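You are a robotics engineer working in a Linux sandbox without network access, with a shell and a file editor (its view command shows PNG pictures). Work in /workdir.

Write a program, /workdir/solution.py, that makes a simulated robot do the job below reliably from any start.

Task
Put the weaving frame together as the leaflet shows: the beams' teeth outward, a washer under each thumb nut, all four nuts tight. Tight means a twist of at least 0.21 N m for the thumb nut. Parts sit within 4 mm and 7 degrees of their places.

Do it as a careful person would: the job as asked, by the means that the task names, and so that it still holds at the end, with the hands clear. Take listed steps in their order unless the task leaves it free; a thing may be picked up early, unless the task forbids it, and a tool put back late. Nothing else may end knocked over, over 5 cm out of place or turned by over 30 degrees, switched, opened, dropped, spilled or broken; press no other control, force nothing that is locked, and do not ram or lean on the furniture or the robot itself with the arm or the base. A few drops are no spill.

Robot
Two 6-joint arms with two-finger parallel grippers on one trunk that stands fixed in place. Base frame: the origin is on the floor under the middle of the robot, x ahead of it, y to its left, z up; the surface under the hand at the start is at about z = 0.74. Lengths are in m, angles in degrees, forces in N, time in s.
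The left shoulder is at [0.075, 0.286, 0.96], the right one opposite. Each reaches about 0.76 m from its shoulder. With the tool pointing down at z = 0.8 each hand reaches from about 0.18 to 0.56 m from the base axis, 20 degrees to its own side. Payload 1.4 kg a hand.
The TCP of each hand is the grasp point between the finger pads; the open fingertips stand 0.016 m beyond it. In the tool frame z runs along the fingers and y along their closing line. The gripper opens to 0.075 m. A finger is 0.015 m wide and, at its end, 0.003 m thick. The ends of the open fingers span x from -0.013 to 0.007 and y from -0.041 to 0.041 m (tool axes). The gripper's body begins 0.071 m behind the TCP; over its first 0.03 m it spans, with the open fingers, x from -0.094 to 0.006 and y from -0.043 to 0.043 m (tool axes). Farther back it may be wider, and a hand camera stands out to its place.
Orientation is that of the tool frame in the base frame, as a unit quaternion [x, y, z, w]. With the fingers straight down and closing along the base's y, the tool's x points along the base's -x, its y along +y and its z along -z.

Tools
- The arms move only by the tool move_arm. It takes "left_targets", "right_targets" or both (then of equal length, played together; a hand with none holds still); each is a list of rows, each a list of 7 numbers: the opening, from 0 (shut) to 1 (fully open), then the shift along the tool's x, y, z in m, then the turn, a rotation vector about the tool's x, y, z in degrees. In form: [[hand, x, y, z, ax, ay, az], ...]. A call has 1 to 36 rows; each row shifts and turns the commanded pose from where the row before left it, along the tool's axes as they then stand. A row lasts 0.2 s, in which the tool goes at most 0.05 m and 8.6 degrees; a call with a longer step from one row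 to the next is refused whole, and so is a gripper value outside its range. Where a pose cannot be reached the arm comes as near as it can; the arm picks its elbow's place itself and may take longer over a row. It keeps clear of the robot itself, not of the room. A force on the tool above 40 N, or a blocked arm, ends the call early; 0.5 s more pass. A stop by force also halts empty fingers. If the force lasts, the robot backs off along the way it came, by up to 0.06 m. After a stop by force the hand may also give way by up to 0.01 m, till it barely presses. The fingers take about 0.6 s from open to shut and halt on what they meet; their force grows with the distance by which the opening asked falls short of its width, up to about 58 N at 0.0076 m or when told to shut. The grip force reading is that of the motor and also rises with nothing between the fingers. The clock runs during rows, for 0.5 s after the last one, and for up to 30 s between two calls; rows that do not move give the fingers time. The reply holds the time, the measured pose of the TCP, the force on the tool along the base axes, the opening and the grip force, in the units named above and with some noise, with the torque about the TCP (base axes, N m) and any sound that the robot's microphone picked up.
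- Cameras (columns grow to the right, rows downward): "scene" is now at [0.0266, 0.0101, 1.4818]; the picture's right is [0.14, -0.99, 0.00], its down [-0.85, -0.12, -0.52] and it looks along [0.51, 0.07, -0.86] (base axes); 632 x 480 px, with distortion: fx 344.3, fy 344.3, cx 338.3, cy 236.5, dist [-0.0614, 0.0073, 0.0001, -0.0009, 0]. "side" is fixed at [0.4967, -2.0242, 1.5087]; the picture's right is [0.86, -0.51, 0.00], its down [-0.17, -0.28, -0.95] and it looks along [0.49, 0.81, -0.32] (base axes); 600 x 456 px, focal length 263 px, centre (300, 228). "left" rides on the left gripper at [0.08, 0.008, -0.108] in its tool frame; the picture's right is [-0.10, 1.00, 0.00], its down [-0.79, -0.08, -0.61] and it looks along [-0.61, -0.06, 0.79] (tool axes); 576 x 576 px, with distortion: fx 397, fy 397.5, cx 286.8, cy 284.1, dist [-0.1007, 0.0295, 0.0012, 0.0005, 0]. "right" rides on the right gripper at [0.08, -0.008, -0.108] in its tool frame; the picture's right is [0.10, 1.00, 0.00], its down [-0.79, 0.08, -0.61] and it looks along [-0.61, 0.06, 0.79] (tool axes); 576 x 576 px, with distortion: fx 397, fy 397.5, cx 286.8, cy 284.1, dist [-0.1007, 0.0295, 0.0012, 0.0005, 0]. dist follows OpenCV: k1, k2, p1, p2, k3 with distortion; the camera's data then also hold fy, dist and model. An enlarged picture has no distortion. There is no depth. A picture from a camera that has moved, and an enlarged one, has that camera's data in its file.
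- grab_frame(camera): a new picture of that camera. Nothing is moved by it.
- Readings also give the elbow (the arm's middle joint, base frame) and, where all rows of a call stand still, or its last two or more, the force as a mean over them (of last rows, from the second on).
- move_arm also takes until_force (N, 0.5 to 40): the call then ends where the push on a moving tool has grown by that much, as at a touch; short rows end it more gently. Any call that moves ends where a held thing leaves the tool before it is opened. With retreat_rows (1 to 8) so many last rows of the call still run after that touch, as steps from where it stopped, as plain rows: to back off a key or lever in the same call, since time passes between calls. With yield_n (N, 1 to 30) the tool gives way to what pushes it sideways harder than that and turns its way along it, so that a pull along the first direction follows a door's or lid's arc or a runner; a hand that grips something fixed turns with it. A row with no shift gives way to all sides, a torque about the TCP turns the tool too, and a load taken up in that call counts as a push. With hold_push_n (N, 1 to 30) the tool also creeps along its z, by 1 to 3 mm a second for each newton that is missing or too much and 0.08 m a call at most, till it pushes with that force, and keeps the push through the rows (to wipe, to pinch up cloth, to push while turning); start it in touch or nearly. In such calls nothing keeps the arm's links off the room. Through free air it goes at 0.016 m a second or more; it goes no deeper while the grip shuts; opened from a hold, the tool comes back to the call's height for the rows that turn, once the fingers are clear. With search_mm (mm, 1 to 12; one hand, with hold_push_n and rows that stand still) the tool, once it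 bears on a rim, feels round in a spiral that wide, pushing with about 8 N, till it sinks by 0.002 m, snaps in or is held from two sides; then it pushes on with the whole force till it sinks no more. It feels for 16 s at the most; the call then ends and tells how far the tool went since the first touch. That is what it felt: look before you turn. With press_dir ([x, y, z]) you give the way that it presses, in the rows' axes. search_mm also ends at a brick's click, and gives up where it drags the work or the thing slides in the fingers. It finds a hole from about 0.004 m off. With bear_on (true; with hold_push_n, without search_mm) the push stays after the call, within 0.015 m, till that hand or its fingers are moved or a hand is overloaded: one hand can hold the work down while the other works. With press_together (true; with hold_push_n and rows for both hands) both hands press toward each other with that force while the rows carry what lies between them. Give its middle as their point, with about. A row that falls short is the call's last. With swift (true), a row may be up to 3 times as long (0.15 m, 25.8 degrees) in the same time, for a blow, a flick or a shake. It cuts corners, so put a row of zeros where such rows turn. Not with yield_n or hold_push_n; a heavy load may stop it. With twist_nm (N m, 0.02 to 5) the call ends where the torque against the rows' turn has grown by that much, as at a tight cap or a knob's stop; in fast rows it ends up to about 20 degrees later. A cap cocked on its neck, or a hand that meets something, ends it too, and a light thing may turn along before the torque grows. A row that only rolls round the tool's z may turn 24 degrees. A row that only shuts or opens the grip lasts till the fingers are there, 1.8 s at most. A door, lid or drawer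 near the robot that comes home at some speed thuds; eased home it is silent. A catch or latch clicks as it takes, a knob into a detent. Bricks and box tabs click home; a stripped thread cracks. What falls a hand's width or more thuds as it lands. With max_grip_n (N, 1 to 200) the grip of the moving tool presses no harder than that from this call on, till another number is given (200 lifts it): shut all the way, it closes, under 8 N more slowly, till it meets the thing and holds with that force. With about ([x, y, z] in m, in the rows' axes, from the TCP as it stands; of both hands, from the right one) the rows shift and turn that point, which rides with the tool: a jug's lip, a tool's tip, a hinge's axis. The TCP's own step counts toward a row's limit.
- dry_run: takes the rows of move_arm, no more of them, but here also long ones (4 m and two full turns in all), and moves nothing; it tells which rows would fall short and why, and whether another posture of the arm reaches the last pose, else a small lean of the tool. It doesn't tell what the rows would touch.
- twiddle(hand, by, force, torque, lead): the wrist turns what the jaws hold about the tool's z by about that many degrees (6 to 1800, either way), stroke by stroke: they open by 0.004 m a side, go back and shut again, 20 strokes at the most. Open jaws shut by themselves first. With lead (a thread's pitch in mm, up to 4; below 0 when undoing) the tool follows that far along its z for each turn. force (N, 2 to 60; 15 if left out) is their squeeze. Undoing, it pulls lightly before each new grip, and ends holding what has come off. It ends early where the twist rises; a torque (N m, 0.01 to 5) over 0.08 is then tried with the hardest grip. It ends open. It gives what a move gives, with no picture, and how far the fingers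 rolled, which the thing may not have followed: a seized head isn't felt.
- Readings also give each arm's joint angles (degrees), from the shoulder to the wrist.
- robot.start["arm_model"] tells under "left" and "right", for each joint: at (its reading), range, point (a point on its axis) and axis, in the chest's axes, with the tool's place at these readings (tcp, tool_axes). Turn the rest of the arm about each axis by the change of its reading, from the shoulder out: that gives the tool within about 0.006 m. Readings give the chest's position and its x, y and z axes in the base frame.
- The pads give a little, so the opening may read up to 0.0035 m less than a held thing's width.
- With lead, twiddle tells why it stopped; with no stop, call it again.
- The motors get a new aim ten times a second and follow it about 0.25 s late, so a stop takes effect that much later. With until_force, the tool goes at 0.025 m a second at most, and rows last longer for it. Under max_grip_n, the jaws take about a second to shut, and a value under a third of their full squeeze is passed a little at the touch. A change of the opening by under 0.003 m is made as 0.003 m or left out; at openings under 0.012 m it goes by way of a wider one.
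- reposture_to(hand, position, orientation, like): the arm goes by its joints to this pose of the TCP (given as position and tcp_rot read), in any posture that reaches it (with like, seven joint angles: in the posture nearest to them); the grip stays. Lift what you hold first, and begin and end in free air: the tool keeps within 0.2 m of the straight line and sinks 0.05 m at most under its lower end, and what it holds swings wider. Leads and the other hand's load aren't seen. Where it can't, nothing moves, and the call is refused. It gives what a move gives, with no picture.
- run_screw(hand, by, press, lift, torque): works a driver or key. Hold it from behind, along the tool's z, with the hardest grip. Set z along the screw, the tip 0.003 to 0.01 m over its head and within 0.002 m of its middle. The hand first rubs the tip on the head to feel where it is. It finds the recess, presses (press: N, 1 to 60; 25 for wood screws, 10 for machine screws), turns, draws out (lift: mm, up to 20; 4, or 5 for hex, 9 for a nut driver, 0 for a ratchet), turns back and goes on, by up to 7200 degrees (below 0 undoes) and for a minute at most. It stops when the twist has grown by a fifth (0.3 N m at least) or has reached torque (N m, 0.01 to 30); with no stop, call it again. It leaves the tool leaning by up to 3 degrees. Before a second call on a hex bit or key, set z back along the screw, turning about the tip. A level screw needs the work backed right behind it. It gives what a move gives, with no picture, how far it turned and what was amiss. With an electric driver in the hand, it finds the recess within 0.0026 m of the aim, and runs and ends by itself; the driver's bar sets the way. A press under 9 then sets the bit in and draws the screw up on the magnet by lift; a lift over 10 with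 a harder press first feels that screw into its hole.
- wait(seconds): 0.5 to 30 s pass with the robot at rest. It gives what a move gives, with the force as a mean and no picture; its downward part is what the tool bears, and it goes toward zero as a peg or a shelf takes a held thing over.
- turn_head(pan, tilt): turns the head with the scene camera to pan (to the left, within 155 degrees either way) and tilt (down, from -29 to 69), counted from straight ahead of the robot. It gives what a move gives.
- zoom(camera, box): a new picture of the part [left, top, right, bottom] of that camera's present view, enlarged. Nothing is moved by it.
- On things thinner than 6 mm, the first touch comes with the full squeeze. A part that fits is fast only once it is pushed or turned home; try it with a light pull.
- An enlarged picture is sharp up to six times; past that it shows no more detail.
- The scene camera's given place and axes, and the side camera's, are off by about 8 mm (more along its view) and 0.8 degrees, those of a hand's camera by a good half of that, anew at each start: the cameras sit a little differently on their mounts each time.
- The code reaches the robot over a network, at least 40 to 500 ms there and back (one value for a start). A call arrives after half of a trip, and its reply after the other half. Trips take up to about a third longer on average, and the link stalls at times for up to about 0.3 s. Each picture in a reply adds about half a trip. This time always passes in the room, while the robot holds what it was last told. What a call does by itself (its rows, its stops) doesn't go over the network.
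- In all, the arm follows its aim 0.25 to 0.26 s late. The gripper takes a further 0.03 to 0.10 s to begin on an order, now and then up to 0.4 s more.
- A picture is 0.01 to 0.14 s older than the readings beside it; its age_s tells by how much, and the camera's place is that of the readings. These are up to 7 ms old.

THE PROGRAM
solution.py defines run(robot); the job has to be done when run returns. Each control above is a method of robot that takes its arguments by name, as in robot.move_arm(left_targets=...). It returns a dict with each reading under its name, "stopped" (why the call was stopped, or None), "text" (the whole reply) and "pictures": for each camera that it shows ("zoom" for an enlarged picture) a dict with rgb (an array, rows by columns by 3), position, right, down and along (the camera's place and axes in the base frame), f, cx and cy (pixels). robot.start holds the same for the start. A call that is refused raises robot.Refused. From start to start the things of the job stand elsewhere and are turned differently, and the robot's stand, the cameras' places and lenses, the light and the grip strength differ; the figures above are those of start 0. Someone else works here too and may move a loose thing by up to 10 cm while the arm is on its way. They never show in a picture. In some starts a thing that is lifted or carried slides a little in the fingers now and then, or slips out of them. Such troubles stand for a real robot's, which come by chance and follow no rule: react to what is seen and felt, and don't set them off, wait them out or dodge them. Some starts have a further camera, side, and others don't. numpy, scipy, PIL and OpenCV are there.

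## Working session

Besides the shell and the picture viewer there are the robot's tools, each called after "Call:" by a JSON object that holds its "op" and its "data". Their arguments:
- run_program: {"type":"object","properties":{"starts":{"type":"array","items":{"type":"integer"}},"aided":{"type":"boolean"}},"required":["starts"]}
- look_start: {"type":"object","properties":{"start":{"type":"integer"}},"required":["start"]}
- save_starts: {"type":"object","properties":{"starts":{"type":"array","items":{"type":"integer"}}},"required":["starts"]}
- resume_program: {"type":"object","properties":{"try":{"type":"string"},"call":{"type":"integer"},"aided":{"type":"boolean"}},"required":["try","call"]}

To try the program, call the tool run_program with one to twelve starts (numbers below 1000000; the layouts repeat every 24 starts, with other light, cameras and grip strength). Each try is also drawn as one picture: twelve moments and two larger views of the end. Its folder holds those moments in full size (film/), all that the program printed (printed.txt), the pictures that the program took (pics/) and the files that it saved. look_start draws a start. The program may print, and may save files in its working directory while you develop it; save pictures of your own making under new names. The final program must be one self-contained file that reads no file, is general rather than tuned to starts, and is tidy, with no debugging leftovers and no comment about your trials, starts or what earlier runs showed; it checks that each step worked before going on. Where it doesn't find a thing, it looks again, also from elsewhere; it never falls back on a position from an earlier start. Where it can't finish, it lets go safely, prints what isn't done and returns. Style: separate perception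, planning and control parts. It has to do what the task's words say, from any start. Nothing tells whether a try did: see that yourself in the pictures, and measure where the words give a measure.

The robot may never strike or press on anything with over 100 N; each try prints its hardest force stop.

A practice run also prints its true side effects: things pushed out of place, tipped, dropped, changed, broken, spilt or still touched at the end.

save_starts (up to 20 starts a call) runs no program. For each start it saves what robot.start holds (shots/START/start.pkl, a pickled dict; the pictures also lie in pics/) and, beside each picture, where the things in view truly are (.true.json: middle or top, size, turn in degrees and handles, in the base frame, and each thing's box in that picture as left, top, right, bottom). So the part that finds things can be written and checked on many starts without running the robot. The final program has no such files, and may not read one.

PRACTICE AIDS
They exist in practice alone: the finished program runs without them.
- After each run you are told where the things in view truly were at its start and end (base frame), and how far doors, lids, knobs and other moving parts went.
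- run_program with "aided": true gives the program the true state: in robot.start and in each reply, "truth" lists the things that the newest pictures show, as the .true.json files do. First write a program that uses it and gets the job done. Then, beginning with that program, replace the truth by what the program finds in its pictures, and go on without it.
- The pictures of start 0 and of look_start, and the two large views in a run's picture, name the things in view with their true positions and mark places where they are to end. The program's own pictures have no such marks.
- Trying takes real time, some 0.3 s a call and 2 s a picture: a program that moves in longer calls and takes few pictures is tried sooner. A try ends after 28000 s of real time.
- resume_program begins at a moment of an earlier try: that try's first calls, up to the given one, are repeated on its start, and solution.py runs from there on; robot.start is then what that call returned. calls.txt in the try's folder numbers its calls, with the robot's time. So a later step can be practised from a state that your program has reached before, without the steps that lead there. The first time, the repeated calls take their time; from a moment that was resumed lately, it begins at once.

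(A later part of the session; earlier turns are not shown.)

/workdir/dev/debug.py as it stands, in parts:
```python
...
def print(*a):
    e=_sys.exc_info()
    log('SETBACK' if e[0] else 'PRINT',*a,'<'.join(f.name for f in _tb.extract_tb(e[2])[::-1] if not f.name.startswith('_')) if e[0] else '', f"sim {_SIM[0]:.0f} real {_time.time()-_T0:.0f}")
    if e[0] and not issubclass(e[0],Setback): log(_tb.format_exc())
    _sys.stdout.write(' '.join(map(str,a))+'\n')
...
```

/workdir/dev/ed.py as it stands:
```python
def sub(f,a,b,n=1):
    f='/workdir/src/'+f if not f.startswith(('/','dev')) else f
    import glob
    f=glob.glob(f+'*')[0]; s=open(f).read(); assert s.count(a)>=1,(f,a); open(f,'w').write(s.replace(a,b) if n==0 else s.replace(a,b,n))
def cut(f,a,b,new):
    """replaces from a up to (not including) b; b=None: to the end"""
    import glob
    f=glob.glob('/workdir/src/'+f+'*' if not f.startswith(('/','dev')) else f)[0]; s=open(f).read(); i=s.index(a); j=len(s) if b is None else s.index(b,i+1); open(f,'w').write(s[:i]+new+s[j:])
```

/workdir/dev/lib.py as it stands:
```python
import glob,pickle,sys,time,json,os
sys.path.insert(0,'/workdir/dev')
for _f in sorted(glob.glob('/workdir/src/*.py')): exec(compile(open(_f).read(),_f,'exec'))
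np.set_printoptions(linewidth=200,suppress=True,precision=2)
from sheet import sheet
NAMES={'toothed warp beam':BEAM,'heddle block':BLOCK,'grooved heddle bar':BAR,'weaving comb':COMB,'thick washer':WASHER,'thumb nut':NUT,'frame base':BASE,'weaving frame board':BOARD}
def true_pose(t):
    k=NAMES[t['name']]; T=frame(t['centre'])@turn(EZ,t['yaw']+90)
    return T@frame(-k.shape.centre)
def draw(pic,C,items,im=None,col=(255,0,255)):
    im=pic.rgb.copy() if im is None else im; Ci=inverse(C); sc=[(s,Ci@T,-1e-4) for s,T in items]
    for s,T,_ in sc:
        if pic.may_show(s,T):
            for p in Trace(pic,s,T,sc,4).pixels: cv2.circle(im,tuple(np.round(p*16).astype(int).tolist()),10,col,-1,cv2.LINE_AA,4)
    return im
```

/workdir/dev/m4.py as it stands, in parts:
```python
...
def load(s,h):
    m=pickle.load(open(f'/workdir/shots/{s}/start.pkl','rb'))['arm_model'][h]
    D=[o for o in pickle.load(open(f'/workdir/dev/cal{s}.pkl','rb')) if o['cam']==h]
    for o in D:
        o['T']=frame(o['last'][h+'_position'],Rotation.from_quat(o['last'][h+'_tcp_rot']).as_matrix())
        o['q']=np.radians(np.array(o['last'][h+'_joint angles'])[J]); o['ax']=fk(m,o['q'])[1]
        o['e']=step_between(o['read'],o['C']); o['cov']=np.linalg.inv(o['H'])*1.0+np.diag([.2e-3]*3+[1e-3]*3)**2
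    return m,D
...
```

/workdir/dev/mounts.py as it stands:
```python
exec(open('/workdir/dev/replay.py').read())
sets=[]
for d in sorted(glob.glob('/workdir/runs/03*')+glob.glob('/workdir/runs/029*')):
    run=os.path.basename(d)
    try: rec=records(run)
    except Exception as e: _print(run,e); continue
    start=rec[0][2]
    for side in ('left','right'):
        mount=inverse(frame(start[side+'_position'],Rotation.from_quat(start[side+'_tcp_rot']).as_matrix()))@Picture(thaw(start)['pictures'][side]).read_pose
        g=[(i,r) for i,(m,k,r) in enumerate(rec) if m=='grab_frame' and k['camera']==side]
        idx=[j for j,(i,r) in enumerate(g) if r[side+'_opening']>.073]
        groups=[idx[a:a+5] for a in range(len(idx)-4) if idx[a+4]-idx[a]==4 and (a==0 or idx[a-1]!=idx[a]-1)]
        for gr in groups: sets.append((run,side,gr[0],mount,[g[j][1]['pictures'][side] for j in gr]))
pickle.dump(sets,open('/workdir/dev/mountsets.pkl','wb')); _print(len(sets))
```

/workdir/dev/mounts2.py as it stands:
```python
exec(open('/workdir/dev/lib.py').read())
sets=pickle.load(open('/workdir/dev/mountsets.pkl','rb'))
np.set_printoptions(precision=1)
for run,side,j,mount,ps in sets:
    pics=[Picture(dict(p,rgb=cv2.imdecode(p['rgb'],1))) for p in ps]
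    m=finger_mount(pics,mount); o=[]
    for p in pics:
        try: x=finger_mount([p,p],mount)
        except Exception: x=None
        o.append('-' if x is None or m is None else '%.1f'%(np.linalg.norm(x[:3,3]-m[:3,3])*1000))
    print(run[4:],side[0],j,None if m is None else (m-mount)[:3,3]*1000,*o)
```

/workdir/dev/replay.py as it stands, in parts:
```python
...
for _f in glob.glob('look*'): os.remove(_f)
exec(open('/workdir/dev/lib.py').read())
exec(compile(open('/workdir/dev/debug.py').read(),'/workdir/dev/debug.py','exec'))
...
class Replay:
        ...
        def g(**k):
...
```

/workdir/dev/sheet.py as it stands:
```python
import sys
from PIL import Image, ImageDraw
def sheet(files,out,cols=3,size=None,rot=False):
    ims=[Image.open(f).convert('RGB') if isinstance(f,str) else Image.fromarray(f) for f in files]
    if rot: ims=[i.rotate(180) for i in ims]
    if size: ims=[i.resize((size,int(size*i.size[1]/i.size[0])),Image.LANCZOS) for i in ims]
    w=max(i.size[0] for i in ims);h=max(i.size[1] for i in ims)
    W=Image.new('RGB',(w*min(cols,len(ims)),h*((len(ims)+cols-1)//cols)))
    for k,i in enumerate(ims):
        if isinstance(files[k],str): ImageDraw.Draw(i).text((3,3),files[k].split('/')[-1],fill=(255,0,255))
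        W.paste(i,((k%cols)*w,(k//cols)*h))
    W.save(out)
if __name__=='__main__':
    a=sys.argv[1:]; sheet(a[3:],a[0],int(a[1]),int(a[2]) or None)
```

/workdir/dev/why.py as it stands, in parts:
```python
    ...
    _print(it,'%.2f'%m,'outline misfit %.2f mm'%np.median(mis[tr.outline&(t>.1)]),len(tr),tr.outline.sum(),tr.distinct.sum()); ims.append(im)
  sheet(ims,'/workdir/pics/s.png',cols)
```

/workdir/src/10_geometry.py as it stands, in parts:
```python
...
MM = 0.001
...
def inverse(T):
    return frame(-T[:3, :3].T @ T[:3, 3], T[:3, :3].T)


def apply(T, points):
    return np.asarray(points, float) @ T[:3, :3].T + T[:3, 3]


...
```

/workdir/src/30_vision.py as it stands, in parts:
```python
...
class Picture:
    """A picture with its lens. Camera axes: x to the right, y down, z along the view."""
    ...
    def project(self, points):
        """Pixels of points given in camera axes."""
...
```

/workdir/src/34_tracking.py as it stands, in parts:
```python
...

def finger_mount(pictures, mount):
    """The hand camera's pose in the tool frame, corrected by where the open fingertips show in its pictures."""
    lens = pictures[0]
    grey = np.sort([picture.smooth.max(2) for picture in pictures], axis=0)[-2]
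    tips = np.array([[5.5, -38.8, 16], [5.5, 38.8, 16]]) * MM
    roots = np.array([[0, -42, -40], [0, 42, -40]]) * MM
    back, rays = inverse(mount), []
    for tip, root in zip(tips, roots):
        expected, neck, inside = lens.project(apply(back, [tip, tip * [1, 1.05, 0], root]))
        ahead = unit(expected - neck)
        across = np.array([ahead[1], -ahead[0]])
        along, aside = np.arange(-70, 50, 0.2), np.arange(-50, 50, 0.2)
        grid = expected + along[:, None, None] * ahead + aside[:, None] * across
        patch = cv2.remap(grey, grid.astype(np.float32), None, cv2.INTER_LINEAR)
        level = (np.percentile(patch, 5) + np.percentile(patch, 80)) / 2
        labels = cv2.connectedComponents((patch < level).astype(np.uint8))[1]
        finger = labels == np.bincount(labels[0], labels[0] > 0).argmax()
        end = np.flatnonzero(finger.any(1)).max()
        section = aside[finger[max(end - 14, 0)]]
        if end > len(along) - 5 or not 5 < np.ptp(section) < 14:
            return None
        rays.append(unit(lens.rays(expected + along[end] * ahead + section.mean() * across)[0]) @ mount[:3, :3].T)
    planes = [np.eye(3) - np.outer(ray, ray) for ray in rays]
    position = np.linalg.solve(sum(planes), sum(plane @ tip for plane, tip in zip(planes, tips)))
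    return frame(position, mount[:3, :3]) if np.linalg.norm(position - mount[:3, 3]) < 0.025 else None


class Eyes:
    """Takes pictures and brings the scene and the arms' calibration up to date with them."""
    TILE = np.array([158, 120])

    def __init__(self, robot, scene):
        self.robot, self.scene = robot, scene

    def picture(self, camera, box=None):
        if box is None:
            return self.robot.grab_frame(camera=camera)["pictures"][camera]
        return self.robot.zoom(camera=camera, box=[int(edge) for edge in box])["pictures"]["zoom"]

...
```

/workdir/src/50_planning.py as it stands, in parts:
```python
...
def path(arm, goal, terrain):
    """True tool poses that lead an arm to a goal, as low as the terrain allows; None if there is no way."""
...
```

```bash
cd /workdir && python3 - <<'P'
import sys; sys.path.insert(0,'/workdir/dev')
from ed import *
sub('dev/mounts.py',"""        g=[(i,r) for i,(m,k,r) in enumerate(rec) if m=='grab_frame' and k['camera']==side]
        idx=[j for j,(i,r) in enumerate(g) if r[side+'_opening']>.073]""","""        g=[]; o=0
        for m,k,r in rec:
            if isinstance(r,dict): o=r.get(side+'_opening',o)
            if m=='grab_frame' and k['camera']==side: g.append((o,r))
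        idx=[j for j,(o,r) in enumerate(g) if o>.073]""")
P
python3 dev/mounts.py; python3 dev/mounts2.py
```

```text
60
start0 l 0 [-0.5  1.7  1.9] 1.6 0.1 - 0.1 -
start0 r 0 [-2.2 -3.1  1.5] - - - - -
start1 l 0 [1.3 4.7 0.1] 0.2 - - - -
start1 l 17 [1.3 4.8 0.1] 0.1 - - - -
start1 r 0 [ 6.3  1.8 -8.4] - 0.1 - 0.1 -
start1 r 20 [ 6.4  1.8 -8.6] - - - 0.1 -
start3 l 0 [1.2 0.4 3.8] 0.2 - - - -
start3 r 0 [ 4.2 -5.4 -7.7] - 0.2 - 0.1 -
start7 l 0 [ 0.3  1.3 -3.5] - 0.2 0.1 0.1 -
start7 l 21 [ 0.4  1.3 -3.6] - 0.1 0.1 0.1 -
start7 r 0 [-1.2  1.9 -7. ] - 0.1 - 0.1 -
start7 r 21 [-1.2  1.9 -7. ] - - - 0.1 -
start24 l 0 [2.9 3.7 4.4] 14.3 - - - -
start24 r 0 [-6.3 -0.   6.7] 0.1 - - - -
start25 l 0 [ 6.8  1.4 -2.5] 0.1 - - 0.3 -
start25 r 0 [-2.1  2.7  0. ] - 0.1 - 0.1 -
start27 l 0 [ 1.6 -1.8 -0.1] 0.3 - - - -
start27 r 0 [ 0.  -5.7  1.3] - 0.1 - 0.1 -
start31 l 0 [ 0.3 -0.4  1.3] - - 0.1 0.0 -
start31 l 50 [ 0.4 -0.4  1.2] - - 0.1 0.0 -
start31 r 0 [-4.   3.2 -0.2] - - - - -
start31 r 69 [-4.   3.2 -0.2] - - - - -
start28 l 0 [ 4.5  2.5 -1.5] 0.1 - - 3.4 -
start28 r 0 [ 5.5  3.3 -3.5] - - - - -
start30 l 0 [-0.4  2.1  5.7] - - - - -
start30 r 0 [-4.5 -2.8  1.6] - - - 0.3 -
start32 l 0 [ 4.7 -1.9  4.5] 0.5 - - 5.2 -
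start32 l 80 [ 4.6 -2.   4.9] - - - 0.1 -
start32 r 0 [ 0.7  1.8 -0.6] - 0.1 - - -
start32 r 33 [ 0.7  1.8 -0.6] - - - - -
start48 l 0 [-3.1 -3.4  0.5] - - - 0.1 -
start48 r 0 [-6.  -0.7  6.5] 0.2 - - - -
start26 l 0 [ 1.4 -3.   3.1] - 0.1 - 0.1 -
start26 r 0 [-2.1  1.6 -2.1] - - - - -
start29 l 0 [-4.5  2.8  4. ] 0.1 0.6 0.1 0.6 0.2
start29 r 0 [-3.4 -5.9 -0.7] - 8.6 - 0.2 -
start33 l 0 [ 0.6  0.  -1.4] - 0.2 0.1 - -
start33 r 0 [ 2.3  3.5 -9.8] - - - - -
start56 l 0 [-1.4 -2.5  0.9] 0.0 - - 3.2 -
start56 r 0 [-3.5  4.   0.2] - 0.5 - - -
start34 l 0 [  1.6   1.8 -10.6] - - - - -
start34 l 93 [  2.1   1.9 -11.3] 20.9 - - - -
start34 r 0 [-3.   2.4  3.2] - - - - -
start34 r 128 [-2.8  2.4  3. ] - 16.1 - - -
start35 l 0 [-7.4  0.5 -3.3] - 0.1 0.2 - -
start35 r 0 [-0.2 -1.3 -2.6] - - - - -
start49 l 0 [ 2.2 -0.2 -3.4] 0.3 - - - -
start49 r 0 [-0.6  3.1  4.4] - 0.1 - 0.0 -
start51 l 0 [ 2.8 -1.5 -4.2] 0.2 - - 0.2 -
start51 l 88 [ 10.5  -4.6 -15.6] - - - 14.0 -
start51 r 0 [-1.1 -1.7  2.8] - 0.0 - 0.1 -
start51 r 26 [-1.2 -1.7  2.7] - 0.1 - 1.5 -
start52 l 0 [-1.9  1.  -3.5] 0.2 - - - -
start52 r 0 [ 5.1 -5.7 -2.6] - 0.1 - - -
start54 l 0 [2.2 1.9 5.8] - - - 0.2 -
start54 r 0 [-2.6  4.3  6.5] - - - 0.1 -
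start55 l 0 [ 5.5  0.1 -3. ] - - - - -
start55 r 0 [ 4.  -2.  -1.5] - - - 0.3 -
start80 l 0 [-0.7  0.4 -1.3] 0.3 0.1 - 0.6 -
start80 r 0 [ 7.9  0.7 -2.5] - - - - -
```

```bash
cd /workdir && cat > dev/mounts2.py <<'P'
exec(open('/workdir/dev/lib.py').read())
import inspect
sets=pickle.load(open('/workdir/dev/mountsets.pkl','rb'))
np.set_printoptions(precision=1)
src=open('/workdir/src/34_tracking.py').read(); src=src[src.index('def finger_mount'):src.index('class Eyes')]
def variant(a,b):
    g=dict(globals()); exec(src.replace('axis=0)[-2]',f'axis=0)[{a}]').replace('(np.percentile(patch, 5) + np.percentile(patch, 80)) / 2',f'np.percentile(patch,5)*{1-b}+np.percentile(patch,80)*{b}'),g); return g['finger_mount']
V=[variant(a,b) for a,b in((-1,.5),(-1,.35),(-2,.35),(-3,.35))]
tiles=[]
for run,side,j,mount,ps in sets:
    pics=[Picture(dict(p,rgb=cv2.imdecode(p['rgb'],1))) for p in ps]
    m=finger_mount(pics,mount); o=[]
    for v in V:
        x=v(pics,mount); o.append(99 if x is None else np.linalg.norm(x[:3,3]-m[:3,3])*1000)
    if max(o[:3])>.5: print(run[4:],side[0],j,np.array(o))
    px=pics[0].project(apply(inverse(mount),np.array([[5.5,-38.8,16],[5.5,38.8,16]])*MM)).astype(int)
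    c=np.max([p.smooth.max(2) for p in pics],0)
    tiles.append(np.hstack([c[y-30:y+50,x-40:x+40] for x,y in px]))
im=np.vstack([np.hstack([np.pad(t,2) for t in tiles[i:i+6]]) for i in range(0,60,6)]); cv2.imwrite('pics/s.png',im)
P
python3 dev/mounts2.py
```

```text
start1 l 17 [0.  0.4 0.5 0.4]
start3 r 0 [0.1 0.6 0.5 0.5]
start31 r 0 [0.  0.4 0.5 0.6]
start30 r 0 [0.3 0.6 0.5 5.2]
start32 l 0 [ 0.4  0.6  0.4 99. ]
start33 r 0 [0.3 0.6 0.6 0.3]
start51 l 0 [0.1 0.5 0.5 0.3]
start51 l 88 [14.  14.4 13.8 14.3]
start55 l 0 [0.2 0.7 0.5 0.2]
start55 r 0 [ 0.3  0.7  0.4 99. ][ WARN:0@28.003] global loadsave.cpp:1063 imwrite_ Unsupported depth image for selected encoder is fallbacked to CV_8U.
```

View /workdir/pics/s.png

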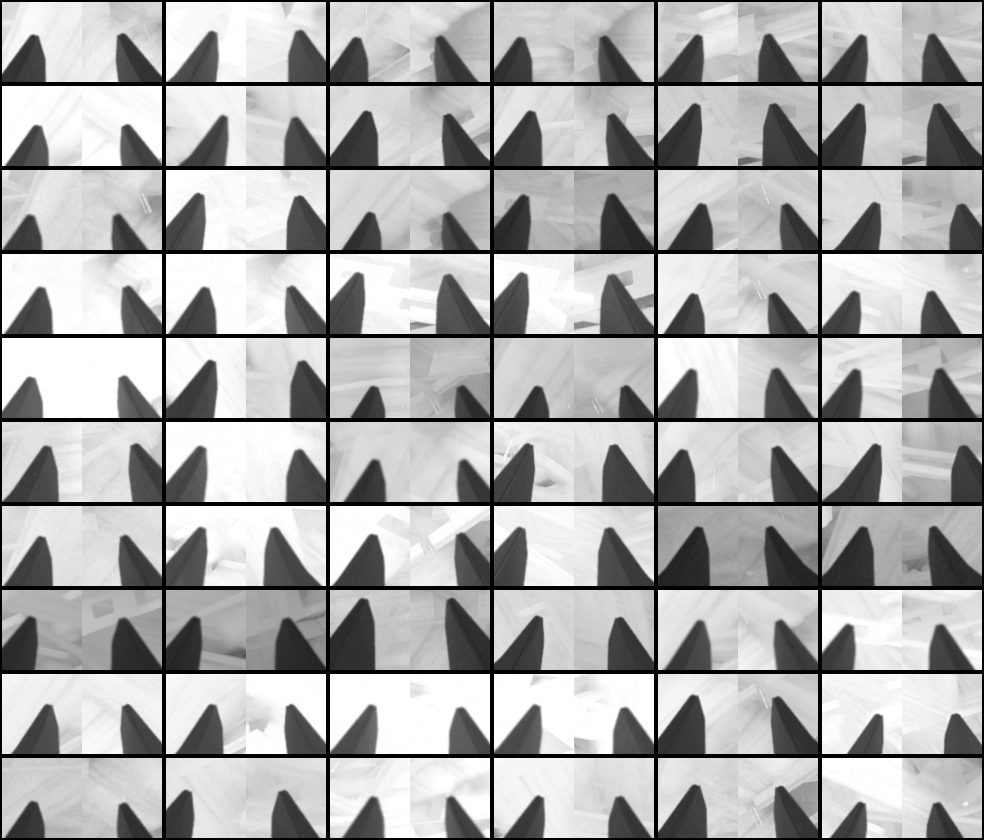

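```bash
cd /workdir && python3 - <<'P'
import sys; sys.path.insert(0,'/workdir/dev')
from ed import *
sub('34',"grey = np.sort([picture.smooth.max(2) for picture in pictures], axis=0)[-2]","grey = np.max([picture.smooth.max(2) for picture in pictures], axis=0)   # only the fingers are dark in all")
sub('34',"level = (np.percentile(patch, 5) + np.percentile(patch, 80)) / 2","level = np.percentile(patch, (5, 80)) @ (0.55, 0.45)")
P
cat dev/L; for s in 34 35 54 49 80 52; do echo == $s; grep -n -E "SETBACK|PRINT" runs/033_start$s/log.txt | cut -c1-190; done
```

```text
#!/bin/bash
# L RUN [grep-pattern]: a run's log, squeezed. Default pattern: the main events
for d in /workdir/runs/$1*; do echo "== $(basename $d)"; grep -E "${2:-MOVE|SLIDE|slid|SETBACK|PRINT|STOP|SOUND|SURVEY|FOUND|SCREW|REFUSED|Error}" $d/log.txt | sed 's/  */ /g; s/\[ /[/g; s/ \]/]/g; s/np.float64//g; s/array//g' | cut -c1-${W:-170}; done
== 34
257:[596] SETBACK Looking again: the bar is not in the fingers as it was. check_load<enter<seat<carry<fill<work sim 1253 real 3243
269:[630] SETBACK Looking again: the bar is not in the fingers as it was. check_load<enter<seat<carry<fill<work sim 1323 real 3328
281:[664] SETBACK Looking again: the bar does not sit in its place. seat<carry<fill<work sim 1383 real 3408
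286:[684] SETBACK Looking again: the left hand's picture does not match the scene. go_over<calibrate<look_over<work sim 1428 real 3456
309:[742] PRINT The weaving frame is put together.  sim 1559 real 3623
== 35
267:[645] SETBACK Looking again: the bar does not sit in its place. seat<carry<fill<work sim 1353 real 3693
280:[687] PRINT The weaving frame is put together.  sim 1418 real 3793
== 54
143:[334] SETBACK Looking again: the nut is not in the fingers as it was. check_load<take<carry<fill<work sim 627 real 1185
284:[747] SETBACK Looking again: the bar does not sit in its place. seat<carry<fill<work sim 1496 real 3861
305:[808] PRINT The weaving frame is put together.  sim 1608 real 3999
== 49
54:[130] SETBACK Looking again: the washer cannot be set down as it is held. hover<seat<carry<fill<work sim 220 real 420
300:[699] SETBACK Looking again: the block has not come along. slide<carry<fill<work sim 1464 real 4006
352:[830] SETBACK Looking again: the comb is not in the fingers as it was. check_load<enter<seat<carry<fill<work sim 1692 real 4258
362:[862] SETBACK Looking again: the comb is not in the fingers as it was. check_load<enter<seat<carry<fill<work sim 1747 real 4327
379:[917] PRINT The weaving frame is put together.  sim 1821 real 4433
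== 80
93:[231] SETBACK Looking again: the washer is not in the fingers as it was. check_load<hover<seat<carry<fill<work sim 358 real 656
98:[259] SETBACK Looking again: the washer has gone from under the hand. take<carry<fill<work sim 394 real 734
285:[759] PRINT The weaving frame is put together.  sim 1337 real 3285
== 52
32:[77] SETBACK Looking again: the left hand did not get there (stopped in row 5 (left hand): the held thing left the tool; the commanded pose is now the measured one). travel<bring<hover<se
295:[801] PRINT The weaving frame is put together.  sim 1456 real 3773
```

```bash
cd /workdir && sed -n '243,309p' runs/033_start34/log.txt | sed 's/  */ /g' | cut -c1-150; echo; sed -n '254,280p' runs/033_start35/log.txt | sed 's/  */ /g' | cut -c1-150; echo; sed -n '270,305p' runs/033_start54/log.txt | sed 's/  */ /g' | cut -c1-150
```

```text
[568] r191 0.45/913 b0.7/809 t 0.3/0.0 m 0.78 d 0.1/0.0 P [ 0.1 -0.5 14.9] 0.4
[570] r192 0.45/865 b0.7/778 t 0.8/0.2 m 0.84 d 0.0/0.1 P [ 0.6 -0.4 7.4] 0.1
[572] r193 0.42/816 b0.6/744 t 1.2/0.2 m 0.81 d 0.0/0.1 P [ 0.6 -0.4 1.3] 0.2
[575] r194 0.46/1051 b0.7/801 t 0.8/0.1 m 1.0 d 0.6/0.4
[575] MOVE left bar from [581. 426.4 759.7] cost 2.4 lean 28 w 0.022 to 0 t=3199
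[579] l195 0.46/368 b0.0/0 t 4.3/0.1 m 0.73 d 2.1/0.2
[581] l196 0.42/387 b0.0/0 t 0.9/0.2 m 0.65 d 1.7/0.0
[583] l197 0.43/363 b0.0/0 t 0.5/0.1 m 0.64 d 0.6/0.0
[586] l198 0.47/298 b0.0/0 t 0.2/0.0 m 0.56 d 0.7/0.1
[588] l199 0.54/990 b0.8/860 t 1.0/0.2 m 0.62 d 0.1/0.1 P [-0.1 1.7 33.6] 0.6
[590] l200 0.53/983 b0.8/861 t 0.6/0.1 m 0.46 d 0.1/0.2 P [ 1.1 1.7 18. ] 0.3
[592] l201 0.51/1000 b0.8/882 t 0.6/0.1 m 0.5 d 0.1/0.2 P [ 0.5 1.9 16.4] 0.3
[594] l202 0.50/993 b0.8/871 t 0.9/0.1 m 0.49 d 0.1/0.1 P [ 0.4 -0.4 17.3] 0.0
[596] l203 0.52/982 b0.8/869 t 0.6/0.0 m 0.43 d 0.0/0.0 P [-0.4 0.1 9.5] 0.0
[596] SETBACK Looking again: the bar is not in the fingers as it was. check_load<enter<seat<carry<fill<work sim 1253 real 3243
[610] SURVEY 17s base [521.6 26.8] comb [ 621 -331 789]; bar [383 51 762] seated 12
[610] MOVE right bar from [383.4 51.2 761.6] cost 2.2 lean 20 w 0.022 to 0 t=3279
[613] r204 0.50/878 b0.7/511 t 0.9/0.2 m 0.94 d 2.8/0.3
[615] r205 0.49/755 b0.7/487 t 0.3/0.1 m 0.81 d 0.4/0.0
[617] r206 0.53/558 b0.7/364 t 0.5/0.0 m 0.77 d 1.6/0.1
[620] r207 0.47/635 b0.7/527 t 1.1/0.1 m 0.76 d 2.0/0.9
[622] r208 0.48/969 b0.8/882 t 0.6/0.1 m 0.57 d 0.1/0.1 P [-0.4 0.1 34.6] 0.1
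[624] r209 0.47/1036 b0.7/955 t 0.7/0.1 m 0.58 d 0.0/0.3 P [ 1.7 0.1 18.8] 1.0
[626] r210 0.50/1021 b0.7/940 t 0.8/0.1 m 0.6 d 0.0/0.2 P [ 1.8 0.3 19.2] 0.8
[628] r211 0.49/1022 b0.8/942 t 0.4/0.0 m 0.59 d 0.0/0.2 P [ 1.9 0.5 19.2] 0.9
[630] r212 0.47/1061 b0.7/983 t 0.8/0.1 m 0.45 d 0.0/0.0 P [ 1.6 0.7 17.4] 0.5
[630] SETBACK Looking again: the bar is not in the fingers as it was. check_load<enter<seat<carry<fill<work sim 1323 real 3328
[644] SURVEY 9s base [521.6 26.9] comb [ 621 -331 789]; bar [ 436 -153 763] seated 12
[644] MOVE right bar from [ 436. -152.8 763.1] cost 2.3 lean 27 w 0.022 to 0 t=3359
[646] r213 0.43/884 b0.6/456 t 0.8/0.1 m 0.68 d 1.9/0.0
[648] r214 0.41/746 b0.6/391 t 0.5/0.0 m 0.47 d 2.5/0.1
[650] r215 0.37/581 b0.5/272 t 0.4/0.1 m 0.41 d 0.0/0.0
[653] r216 0.40/670 b0.5/422 t 0.1/0.1 m 0.62 d 1.1/0.4
[655] r217 0.51/981 b0.8/865 t 0.7/0.1 m 0.71 d 0.4/0.1 P [ 0.4 -1.1 35.9] 0.2
[657] r218 0.49/994 b0.7/891 t 0.5/0.0 m 0.72 d 0.2/0.1 P [ 0.1 -0.2 16.2] 0.2
[659] r219 0.46/999 b0.6/905 t 0.6/0.0 m 0.7 d 0.1/0.1 P [ 1. -0.1 9.9] 0.1
[661] r220 0.43/1079 b0.6/997 t 0.9/0.1 m 0.54 d 0.0/0.3 P [ 0.5 -0.5 1.5] 0.5
[664] r221 0.45/1179 b0.7/985 t 0.3/0.0 m 0.39 d 0.0/0.0
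[664] SETBACK Looking again: the bar does not sit in its place. seat<carry<fill<work sim 1383 real 3408
[674] SURVEY 10s base [521.6 26.9] comb [ 621 -331 789] seated 13
[684] l222 0.36/631 b0.8/348 t 12.0/5.2 
[684] l223 0.42/1080 b0.7/917 t 5.6/1.0 
[684] l224 0.40/594 b0.2/202 t 0.0/0.0 
[684] SETBACK Looking again: the left hand's picture does not match the scene. go_over<calibrate<look_over<work sim 1428 real 3456
[692] SURVEY 10s base [521.6 26.9] comb [ 621 -331 789] seated 13
[702] l225 0.52/674 b0.8/390 t 6.5/5.3 
[702] l226 0.49/1067 b0.7/899 t 5.3/0.4 
[702] l227 0.56/597 b0.7/205 t 2.0/0.2 
[702] l228 0.57/428 b0.7/192 t 0.9/0.2 
[702] l229 0.50/892 b0.7/711 t 0.8/0.2 
[713] r230 0.48/855 b0.6/600 t 8.8/3.4 
[713] r231 0.43/1332 b0.6/1042 t 2.3/0.4 
[713] r232 0.52/768 b0.7/337 t 1.9/0.4 
[713] r233 0.45/422 b0.6/289 t 1.1/0.1 
[713] r234 0.46/1150 b0.6/846 t 1.3/0.2 
[713] MOVE right comb from [ 620.6 -331. 789. ] cost 4.8 lean 42 w 0.0074 to 0 t=3538
[715] r235 0.50/278 b0.0/0 t 2.9/0.5 m 0.64 d 0.1/0.6
[717] r236 0.55/463 b0.0/0 t 0.9/0.1 m 0.72 d 0.4/0.2
[719] r237 0.51/507 b0.0/0 t 0.8/0.1 m 0.48 d 0.3/1.7
[722] r238 0.68/276 b0.0/0 t 0.4/0.1 m 0.67 d 0.2/1.5
[724] r239 0.45/1009 b0.7/941 t 0.6/0.5 m 0.63 d 0.3/0.3 P [-2.5 -0.2 33.7] 1.2
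[726] r240 0.43/952 b0.7/912 t 1.3/0.1 m 0.64 d 0.4/0.5 P [ 0.5 -0.6 18.2] 0.5
[728] r241 0.44/870 b0.7/852 t 0.7/0.2 m 0.59 d 0.2/0.3 P [-1.3 -0.3 9.5] 0.6
[730] r242 0.46/838 b0.7/823 t 1.2/0.3 m 0.6 d 0.1/0.1 P [-1.3 -0. 0.4] 0.4
[733] r243 0.40/1253 b0.6/978 t 0.7/0.1 m 0.64 d 0.5/1.0
[742] SURVEY 11s base [521.6 26.9] seated 14
[742] PRINT The weaving frame is put together. sim 1559 real 3623

[616] r196 0.53/414 b0.6/334 t 0.8/0.1 m 0.97 d 0.1/0.0 P [-0.2 0.3 6.7] 0.3
[618] r197 0.52/401 b0.6/321 t 0.7/0.1 m 0.96 d 0.0/0.0 P [0.2 0.8 0.7] 0.3
[621] r198 0.58/642 b0.8/471 t 1.0/0.2 m 1.1 d 0.3/0.4
[621] MOVE left bar from [492.3 393.5 759.7] cost 1.4 lean 20 w 0.022 to 0 t=3632
[625] l199 0.65/388 b0.0/0 t 1.0/0.1 m 0.81 d 1.2/0.4
[627] l200 0.64/387 b0.0/0 t 0.7/0.1 m 0.78 d 1.1/0.0
[631] l201 0.61/358 b0.0/0 t 0.6/0.0 m 0.73 d 0.1/0.1
[634] l202 0.65/255 b0.0/0 t 0.4/0.0 m 0.73 d 0.2/0.4
[636] l203 0.56/970 b0.9/856 t 1.4/0.2 m 0.78 d 0.1/0.1 P [-2.8 1.9 35.6] 0.7
[638] l204 0.55/933 b0.8/829 t 1.4/0.2 m 0.71 d 0.1/0.1 P [ 0.4 0.3 18.5] 0.0
[640] l205 0.57/916 b0.9/816 t 0.9/0.0 m 0.75 d 0.5/0.3 P [-0.7 0.2 8.4] 0.3
[642] l206 0.58/959 b0.9/862 t 0.8/0.1 m 0.72 d 0.1/0.8 P [0.1 0.2 0.9] 0.8
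[645] l207 0.52/1094 b0.8/906 t 0.4/0.1 m 0.44 d 0.0/0.0
[645] SETBACK Looking again: the bar does not sit in its place. seat<carry<fill<work sim 1353 real 3693
[656] SURVEY 12s base [476. 18.5] comb [ 577 -343 789] seated 13
[656] MOVE right comb from [ 576.7 -343.2 789. ] cost 2.9 lean 28 w 0.0074 to 0 t=3713
[658] r208 0.58/473 b0.0/0 t 1.7/0.2 m 0.78 d 0.4/0.2
[660] r209 0.55/499 b0.0/0 t 0.5/0.0 m 0.75 d 0.2/0.2
[662] r210 0.57/541 b0.0/0 t 0.2/0.1 m 0.65 d 0.3/0.2
[665] r211 0.59/322 b0.0/0 t 0.9/0.0 m 0.57 d 0.3/0.2
[667] r212 0.53/1025 b0.8/929 t 0.4/0.2 m 0.65 d 0.2/0.2 P [-1.3 0.4 34.8] 0.2
[669] r213 0.50/1034 b0.8/943 t 0.1/0.0 m 0.66 d 0.1/0.1 P [ 0.4 0.4 17.5] 0.3
[671] r214 0.49/1034 b0.8/946 t 0.4/0.0 m 0.57 d 0.0/0.1 P [-0.4 -0.5 10.1] 0.2
[673] r215 0.48/997 b0.7/918 t 0.5/0.1 m 0.54 d 0.0/0.0 P [-0.4 -0.6 0.8] 0.2
[676] r216 0.50/1200 b0.8/924 t 0.4/0.1 m 0.74 d 0.7/0.3
[687] SURVEY 13s base [476. 18.6] seated 14
[687] PRINT The weaving frame is put together. sim 1418 real 3793

[718] r209 0.44/863 b0.7/803 t 0.1/0.0 m 0.8 d 0.0/0.1 P [-0.1 -0. 14.1] 0.2
[720] r210 0.42/825 b0.7/782 t 0.6/0.0 m 0.8 d 0.0/0.1 P [ 0.2 -0.4 6.4] 0.3
[722] r211 0.41/789 b0.7/767 t 0.6/0.1 m 0.8 d 0.0/0.0 P [ 0.2 -0.4 2.6] 0.5
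[725] r212 0.45/1137 b0.6/915 t 0.2/0.1 m 1.14 d 0.7/0.9
[725] MOVE left bar from [512.2 517.5 759.7] cost 1.0 lean 20 w 0.022 to 0 t=3802
[729] l213 0.57/282 b0.0/0 t 2.2/0.1 m 0.86 d 1.9/0.0
[731] l214 0.60/315 b0.0/0 t 0.6/0.1 m 0.87 d 0.3/0.0
[733] l215 0.59/316 b0.0/0 t 0.7/0.1 m 0.91 d 0.4/0.1
[736] l216 0.52/161 b0.0/0 t 0.7/0.0 m 0.8 d 1.5/0.3
[738] l217 0.46/995 b0.7/886 t 1.0/0.3 m 0.75 d 0.1/0.2 P [-1.1 -1.1 33.6] 0.9
[740] l218 0.49/981 b0.8/878 t 0.4/0.1 m 0.78 d 0.1/0.2 P [ 0.5 -0.4 19.3] 0.1
[742] l219 0.50/974 b0.8/876 t 0.9/0.3 m 0.73 d 0.0/0.2 P [-0.6 1.2 8.4] 0.4
[744] l220 0.46/990 b0.7/896 t 0.6/0.0 m 0.59 d 0.1/0.3 P [-0.5 1. 1.9] 0.1
[747] l221 0.50/1161 b0.8/986 t 0.6/0.1 m 0.5 d 4.4/0.4
[747] SETBACK Looking again: the bar does not sit in its place. seat<carry<fill<work sim 1496 real 3861
[757] SURVEY 13s base [518.4 116.7] comb [ 618 -246 789] seated 13
[757] MOVE right comb from [ 617.9 -246.4 789. ] cost 8.9 lean 28 w 0.0074 to (array([385., 49., 749.]), 60, 0) t=3881
[760] r222 0.61/399 b0.0/0 t 0.7/0.1 m 0.75 d 0.5/0.5
[762] r223 0.57/447 b0.0/0 t 0.2/0.0 m 0.69 d 0.1/0.1
[765] r224 0.60/517 b0.0/0 t 0.7/0.1 m 0.75 d 0.3/0.4
[768] r225 0.54/329 b0.0/0 t 0.8/0.1 m 0.68 d 0.2/0.2
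[770] r226 0.43/915 b0.5/572 t 1.3/0.3 m 0.81 d 0.2/0.1
[772] r227 0.43/804 b0.5/486 t 0.8/0.0 m 0.79 d 0.1/0.1
[776] r228 0.48/1241 b0.6/638 t 1.1/0.1 m 0.96 d 1.4/0.1
[776] MOVE left comb from [384.8 47.6 786. ] cost 0.2 lean 0 w 0.051000000000000004 to 0 t=3926
[780] l229 0.49/961 b0.7/534 t 1.7/0.1 m 0.7 d 1.1/0.2
[782] l230 0.44/905 b0.7/497 t 1.5/0.2 m 0.71 d 0.5/0.1
[785] l231 0.41/795 b0.6/389 t 0.8/0.0 m 0.62 d 0.1/0.0
[788] l232 0.48/620 b0.6/428 t 0.8/0.1 m 0.65 d 0.2/0.4
[790] l233 0.52/1001 b0.7/808 t 0.4/0.2 m 0.68 d 0.4/0.5 P [ 0.8 1.3 36. ] 0.3
[792] l234 0.48/959 b0.6/796 t 0.7/0.1 m 0.64 d 0.3/0.4 P [ 0.4 -0.3 19.6] 0.7
[794] l235 0.49/909 b0.6/770 t 0.7/0.1 m 0.52 d 0.1/0.1 P [-0.4 -0.4 9. ] 0.3
[796] l236 0.48/881 b0.6/760 t 0.6/0.1 m 0.65 d 0.1/0.2 P [ 0.1 -0.5 1.5] 0.4
[799] l237 0.50/1158 b0.7/789 t 0.6/0.0 m 0.66 d 0.4/0.6
[808] SURVEY 10s base [518.4 116.7] seated 14
[808] PRINT The weaving frame is put together. sim 1608 real 3999
```

```bash
cd /workdir && cat src/20_kit.py | sed -n 60,226p; cat dev/crop.py dev/raw.py dev/why.py
```

```text
    s.rim(polygon(3.6, 24), 4)
    return s


def nut_shape():
    s = Shape()
    s.prism(polygon(15, 12), 5, 14, weights=(0.7, 0.3, 1))
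    s.cylinder(8, 0, 5, weights=(0.5, 0.3, 0))
    s.rim(polygon(3.2, 24), 14, weight=2)
    s.rim(polygon(3.2, 24), 0, facing=-1, weight=2)
    return s


def block_shape():
    s = Shape()
    outline = [[-15, 12], [15, 12], [15, 46], [5.75, 46], [5.75, 32], [-5.75, 32], [-5.75, 46], [-15, 46]]
    s.prism(np.array(outline, float), -10, 10, ALONG_X, solid=False)
    s.box(-10, 10, -15, 15, 12, 32, (0, 0, 0))
    s.box(-10, 10, -15, -5.75, 12, 46, (0, 0, 0))
    s.box(-10, 10, 5.75, 15, 12, 46, (0, 0, 0))
    s.box(-5.9, 5.9, -5.9, 5.9, 0, 13, (0.3, 1, 0))
    return s


def bar_shape():
    s = Shape()
    s.cylinder(10.7, -63, 63, axes=ALONG_X, weights=(1, 0.6, 1), ends=s.ROUND)   # its painted rings look like creases
    s.cylinder(5, -94, 94, axes=ALONG_X, weights=(2, 0.6, 2))
    return s


def comb_shape():
    s = Shape()
    s.box(-13, 13, -2, 2, 0, 2, (0, 0, 0))
    s.box(-15, 15, -3.8, 3.8, 1.8, 42, (1, 1, 0))
    s.box(-25.5, 25.5, -3.8, 3.8, 41, 51)
    s.teeth(range(-16, 17, 8), 1.65, -2.8, 2.8, 50, 74, weights=(0, 0.5, 0.5))
    for x in (-24, 24):
        s.box(x - 1.65, x + 1.65, -2.8, 2.8, 50, 74, (0, 0.5, 0.5))
    return s


@functools.lru_cache(maxsize=None)
def gripper_shape(opening_mm):
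    """The hand in the tool frame: the ends of both fingers first, then the rest."""
    s = Shape()
    inner = opening_mm / 2
    sections = [(16, -4, 6, 2.6), (-16, -36, 6.5, 6.5), (-60, -88, 7, 20)]   # z, x from, x to, thickness
    for pair in (sections[:2], sections[1:]):
        for side in (-1, 1):
            s.solid([[x, side * (inner + y), z] for z, *xs, thick in pair for x in xs for y in (0, thick)])
    reach = max(inner + 22, 50)
    s.box(-95, 9, -reach, reach, -110, -60, (0, 0, 0))
    s.cylinder(40, -205, -110, (-44, 0), weights=(0, 0, 0))
    return s.finished()


def pinch(point, width, tilts, closing=EY, pad=None, bite=None, cost=0.0):
    """Grasps (tool pose in the part's frame, width, cost) about a point of the part, tilted about the closing line.

    The point comes to a given spot of the pads, or to their middle at `bite` above their lowest corner.
    """
    grasps = []
    for tilt in tilts:
        lean = turn(EY, -tilt)
        spot = pad
        if bite is not None:
            outline = apply(lean, np.insert(FINGER_END, 1, 0, axis=1))[:, [0, 2]]
            level = outline[:, 1].max() - bite
            cuts = [a + (b - a) * (level - a[1]) / (b[1] - a[1]) for a, b in zip(outline, np.roll(outline, -1, 0))
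                    if (a[1] > level) != (b[1] > level)]
            spot = apply(inverse(lean), np.insert(np.mean(cuts, 0), 1, 0))[[0, 2]]
        axes = frame(np.array(point) * MM, np.c_[np.cross(closing, -EZ), closing, -EZ])
        grasps.append((axes @ lean @ at(-spot[0], 0, -spot[1]), width * MM, cost))
    return grasps


def touches(tilts):
    """Tool poses in which the shut fingers' lowest point is at the origin."""
    return np.array([pose for pose, _, _ in pinch((0, 0, 0), 0, tilts, bite=0.1)])


class Kind:
    """What all parts of one sort have in common.

    Colours are ranges of log(red/green), log(blue/green) and log(green), with the board's colour as white:
    its own colour first, then what it looks like with a sheen.
    """

    def __init__(self, name, shape, colours=(), spins=(np.eye(4),), rests=(np.eye(4),), grasps=(), holders=(),
                 places=(), entries=(0,), thread=0, drop=0, axis=None, keys=((0, 0, 0),), contrast=0.6):
        self.name, self.shape = name, shape.finished()
        self.colours = np.array(colours, float).reshape(-1, 3, 2)
        self.contrast = contrast       # the share of its edges that a picture usually shows
        self.spins = np.array(spins)   # turns that leave it looking the same
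        self.axis = axis               # of a round part
        self.rests = rests             # how it can lie on a flat top at z = 0
        self.holders = holders         # where the board has a seat for it, in the board's frame
        self.places = places           # where it belongs, in the base's frame
        self.entries = np.array(entries) * MM   # how far above its place it meets a stud, a step or a socket
        self.thread = thread * MM               # how far it has to be screwed down
        self.drop = drop * MM                   # from how high it may be let go, if the fingertips reach under it
        self.keys = np.array(keys) * MM         # its points that have to meet the studs or sockets
        self.grasps, self.widths, self.costs = (np.array([grasp[i] for grasp in grasps]) for i in range(3))

    def nearest(self, pose, like, flats=False):
        """Of the poses that look the same as `pose`, the one nearest to `like`; a nut's flats only count if asked for."""
        if self.axis is not None and not flats:
            axis, other = pose[:3, :3] @ self.axis, like[:3, :3] @ self.axis
            if self.axis @ EZ == 0 and axis @ other < 0:
                axis = -axis
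            return frame(pose[:3, 3], rot(aligning(other, axis)) @ like[:3, :3])
        poses = pose @ self.spins
        return poses[np.einsum("nij,ij->n", poses[:, :3, :3], like[:3, :3]).argmax()]

    def headings(self, rest, step):
        """The headings, a step apart, at which it looks different when it lies in some way."""
        if self.axis is not None and abs(rest[2, :3] @ self.axis) > 0.5:
            return np.arange(0, 360 / len(self.spins), step)
        return np.arange(0, 180 if len(self.spins) > 1 and abs(rest[2, 2]) > 0.5 else 360, step)


def about(axis, step):
    return [turn(axis, angle) for angle in range(0, 360, step)]


LEANS = (-20, -10, 0, 10, 20, 28, 35, 42, 48)
ALL_ROUND = [lean + quarter * 90 for quarter in range(-2, 2) for lean in (0, 12, 24, 35, 45, 55, 66, 78)]
FLAT = turn(EZ, 15)[:3, 1]   # the normal of one of a nut's flats
NUT_OVER = at(z=14) @ turn(EX, 180)
STUDS = [(75, 110), (75, -110), (-75, 110), (-75, -110)]
BOARD = Kind("board", board_shape())
BASE = Kind("base", base_shape(), [0.04, 0.22, -0.32, -0.05, -1.2, 0.1], holders=[at(10)], contrast=0.82)
BEAM = Kind("beam", beam_shape(), [0.24, 0.65, -0.6, -0.04, -1.9, 0],
            holders=[at(0, 205, 10), at(0, 275, 10)], places=[at(0, -110, 20), at(0, 110, 20, 180)],
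            contrast=0.85, entries=(34, 16), keys=[(75, 0, 0), (-75, 0, 0)],
            grasps=[g for side in (1, -1) for g in pinch((0, -5, 10), 35.7, LEANS, EY * side, bite=8)])
WASHER = Kind("washer", washer_shape(), [-0.2, 0.05, 0.1, 0.36, -2.2, -0.5] + [-0.4, 0.3, -0.1, 0.6, -4, -1.6],
              about(EZ, 15), axis=EZ,
              holders=[at(35, y, 7.8) for y in (-200, -255, -310, -365)], places=[at(x, y, 36) for x, y in STUDS],
              contrast=0.82, entries=(18,), drop=5,
              grasps=pinch((0, 0, 2), 22, LEANS[1:-2], bite=3.5) + pinch((0, 0, 3), 22, LEANS[1:-2], bite=2.3, cost=0.8))
NUT = Kind("nut", nut_shape(),
           [-0.2, 0.35, -1.6, -0.34, -1.6, 0.6] + [-0.3, 0, -0.5, -0.14, 0, 0.6] + [-0.3, -0.06, 0.16, 0.4, 0, 0.6],
           about(EZ, 30), axis=EZ, rests=[at(), at(z=14.5) @ turn(EY, 90) @ turn(EZ, 15), NUT_OVER],
           places=[at(x, y, 40) for x, y in STUDS], entries=(14,), thread=6,
           grasps=pinch((0, 0, 9.5), 29, LEANS, FLAT, bite=6.5)
           + pinch((0, 0, 9.5), 29, (-90, -66, -55, -45, -35, 55, 66, 90), FLAT, pad=(1, 12), cost=2)
           + [(NUT_OVER @ pose, *rest) for pose, *rest in pinch((0, 0, 7), 29, (0, 20, 35, 45, 50), FLAT, bite=5.5)])
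BLOCK = Kind("block", block_shape(),
             [-2, -0.48, 0, 0.4, -2, 0.3] + [-0.6, -0.28, 0.18, 0.35, -0.25, 0.3], about(EZ, 180),
             rests=[at(), at(z=10) @ turn(EY, 90), at(z=15) @ turn(EX, 90), at(z=46) @ turn(EX, 180)],
             holders=[at(110, -200, 4), at(110, -270, 4)], places=[at(75, -30, 8), at(-75, -30, 8)], entries=(12,),
             grasps=pinch((0, 0, 28), 30, ALL_ROUND, pad=(1, 10)) + pinch((0, 0, 26), 20, ALL_ROUND, EX, pad=(1, 10))
             + pinch((0, 0, 28), 30, ALL_ROUND, pad=(1, 18.5), cost=1)
             + pinch((0, 0, 24), 20, [tilt for tilt in ALL_ROUND if abs(tilt) > 40], EX, pad=(1, 21), cost=1))
BAR = Kind("bar", bar_shape(), [0.13, 0.5, -0.3, 0.1, -2.3, -0.45],
           [a @ b for a in about(EX, 15) for b in about(EZ, 180)], axis=EX, rests=[at(z=11)],
           holders=[at(0, 350, 16)], places=[at(0, -30, 45)], entries=(14,), keys=[(75, 0, 0), (-75, 0, 0)],
           grasps=pinch((0, 0, 0), 22, LEANS, bite=7))
COMB = Kind("comb", comb_shape(), [0.5, 2, -0.1, 0.4, -2.6, -0.3], about(EZ, 180),
            rests=[at(), at(z=3.7) @ turn(EX, 90)], holders=[at(110, -360, 3)], places=[at(0, 40, 5)],
            entries=(15,), keys=[(15, 0, 0), (-15, 0, 0)],
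            grasps=pinch((0, 0, 46), 7.4, LEANS, pad=(0, 8)) + [
                g for pad in ((1, 10), (4, 14.2), (-2.5, 14.2))
                for g in pinch((0, 0, 46), 51, ALL_ROUND[5:-4], EX, pad=pad)])
STEPS = (BEAM, WASHER, NUT, BLOCK, BAR, COMB)   # in the leaflet's order
# crop.py COLS HALF [CY] run:n,n run:n ... : the fingers' region of look pictures, enlarged
import sys,glob,cv2,numpy as np
a=sys.argv[1:]; cols=int(a.pop(0)); h=int(a.pop(0)); cy=int(a.pop(0)) if a[0].isdigit() else 245; ims=[]; S=min(1260//cols,480)
for it in a:
  r,ns=it.split(':'); d=glob.glob(f'/workdir/runs/{r}*')[0] if r!='rp' else '/tmp/rp'
  for n in ns.split(','):
    im=cv2.imread(f'{d}/look{int(n):03d}.jpg'); im=cv2.resize(im[max(cy-h,0):cy+h,max(288-h,0):288+h],(S,S),interpolation=cv2.INTER_CUBIC); cv2.putText(im,n,(2,14),0,.5,(0,0,255),1); ims.append(im)
while len(ims)%cols: ims.append(ims[0]*0)
cv2.imwrite('/workdir/pics/s.png',np.vstack([np.hstack(ims[i:i+cols]) for i in range(0,len(ims),cols)]))
# raw.py COLS run:n:x0:y0:size ... : raw crops of look pictures
exec(open('/workdir/dev/replay.py').read())
a=sys.argv[1:]; cols=int(a.pop(0)); ims=[]; S=min(1260//cols,630)
for it in a:
    r,n,x,y,w=it.split(':'); x,y,w=int(x),int(y),int(w); e,arm,pic,f,p=at_look(r,int(n))
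    ims.append(cv2.resize(pic.rgb[y:y+w,x:x+w],(S,S),interpolation=cv2.INTER_CUBIC))
sheet(ims,'/workdir/pics/s.png',cols)
# why.py COLS run:n:x0:y0:size ... : the focus's edge points, coloured by trust (green good, red none)
exec(open('/workdir/dev/replay.py').read())
def why(r,n,quiet=False):
    e,arm,pic,f,p=at_look(r,int(n)); 
    for b in e.scene.parts+[e.scene.base]: b.kind=globals()[b.kind.name.upper()]
    got=[]; run0=Fit.run
    def rr(self,s):
        x=run0(self,s)
        for i,t in enumerate(self.things):
            if t.pieces[0][0] is f.kind.shape and gap(t.prior,f.local if f.carrier is arm else f.pose)[0]<.02 and (len(self.things)==1)==(f.carrier is arm): got.append((t.presence,self,i))
        return x
    Fit.run=rr
    try: m=_go(e,arm,pic,f,p)
    except Setback as s: m=-1
    Fit.run=run0
    if not got: return m,pic,None,None,None
    _,fit,i=got[0] if f.carrier is arm else max(got,key=lambda g:g[0]); tr=[t for j,_,t in fit.traces() if j==i][0]; tr.search(3)
    mis,w,_,seen=tr.equations(inverse(fit.viewer.pose@fit.mount)@fit.things[i].pose,.9)
    return m,pic,tr,mis*seen[:,2]/pic.focal[0]*1000,w/tr.weight
if __name__=='__main__':
  a=sys.argv[1:]; cols=int(a.pop(0)); ims=[]; S=min(1260//cols,630)
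  for it in a:
    r,n,x,y,w=it.split(':'); x,y,w=int(x),int(y),int(w); m,pic,tr,mis,t=why(r,n)
    im=cv2.resize(pic.rgb[y:y+w,x:x+w],(S,S),interpolation=cv2.INTER_CUBIC)
    for p,v,o in zip(tr.pixels,t,tr.outline): cv2.circle(im,tuple(np.round(((p-(x,y)+.5)*S/w-.5)*16).astype(int).tolist()),32 if o else 18,(0,255,0) if v>.5 else (255,255,0) if v>.2 else (0,0,255),-1,cv2.LINE_AA,4)
    _print(it,'%.2f'%m,'outline misfit %.2f mm'%np.median(mis[tr.outline&(t>.1)]),len(tr),tr.outline.sum(),tr.distinct.sum()); ims.append(im)
  sheet(ims,'/workdir/pics/s.png',cols)
```

```bash
cd /workdir && grep -n "STILL_THERE\b.*=\|LIKELY.*=" src/*.py | head -3; python3 dev/why.py 3 033_start34:203:60:60:440 033_start34:212:60:60:440 033_start34:221:60:60:440 033_start35:207:60:60:440 033_start54:221:60:60:440 033_start34:215:60:60:440
```

```text
src/32_finding.py:4:SURE, LIKELY, STILL_THERE = 0.85, 0.6, 0.45   # marks of a fit
033_start34:203:60:60:440 0.43 outline misfit -0.23 mm 152 152 152
033_start34:212:60:60:440 0.45 outline misfit -0.01 mm 198 198 198
033_start34:221:60:60:440 0.39 outline misfit -0.21 mm 122 122 122
033_start35:207:60:60:440 0.44 outline misfit -0.28 mm 128 128 128
033_start54:221:60:60:440 0.50 outline misfit -0.22 mm 120 120 120
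033_start34:215:60:60:440 0.41 outline misfit 0.17 mm 138 138 138
```

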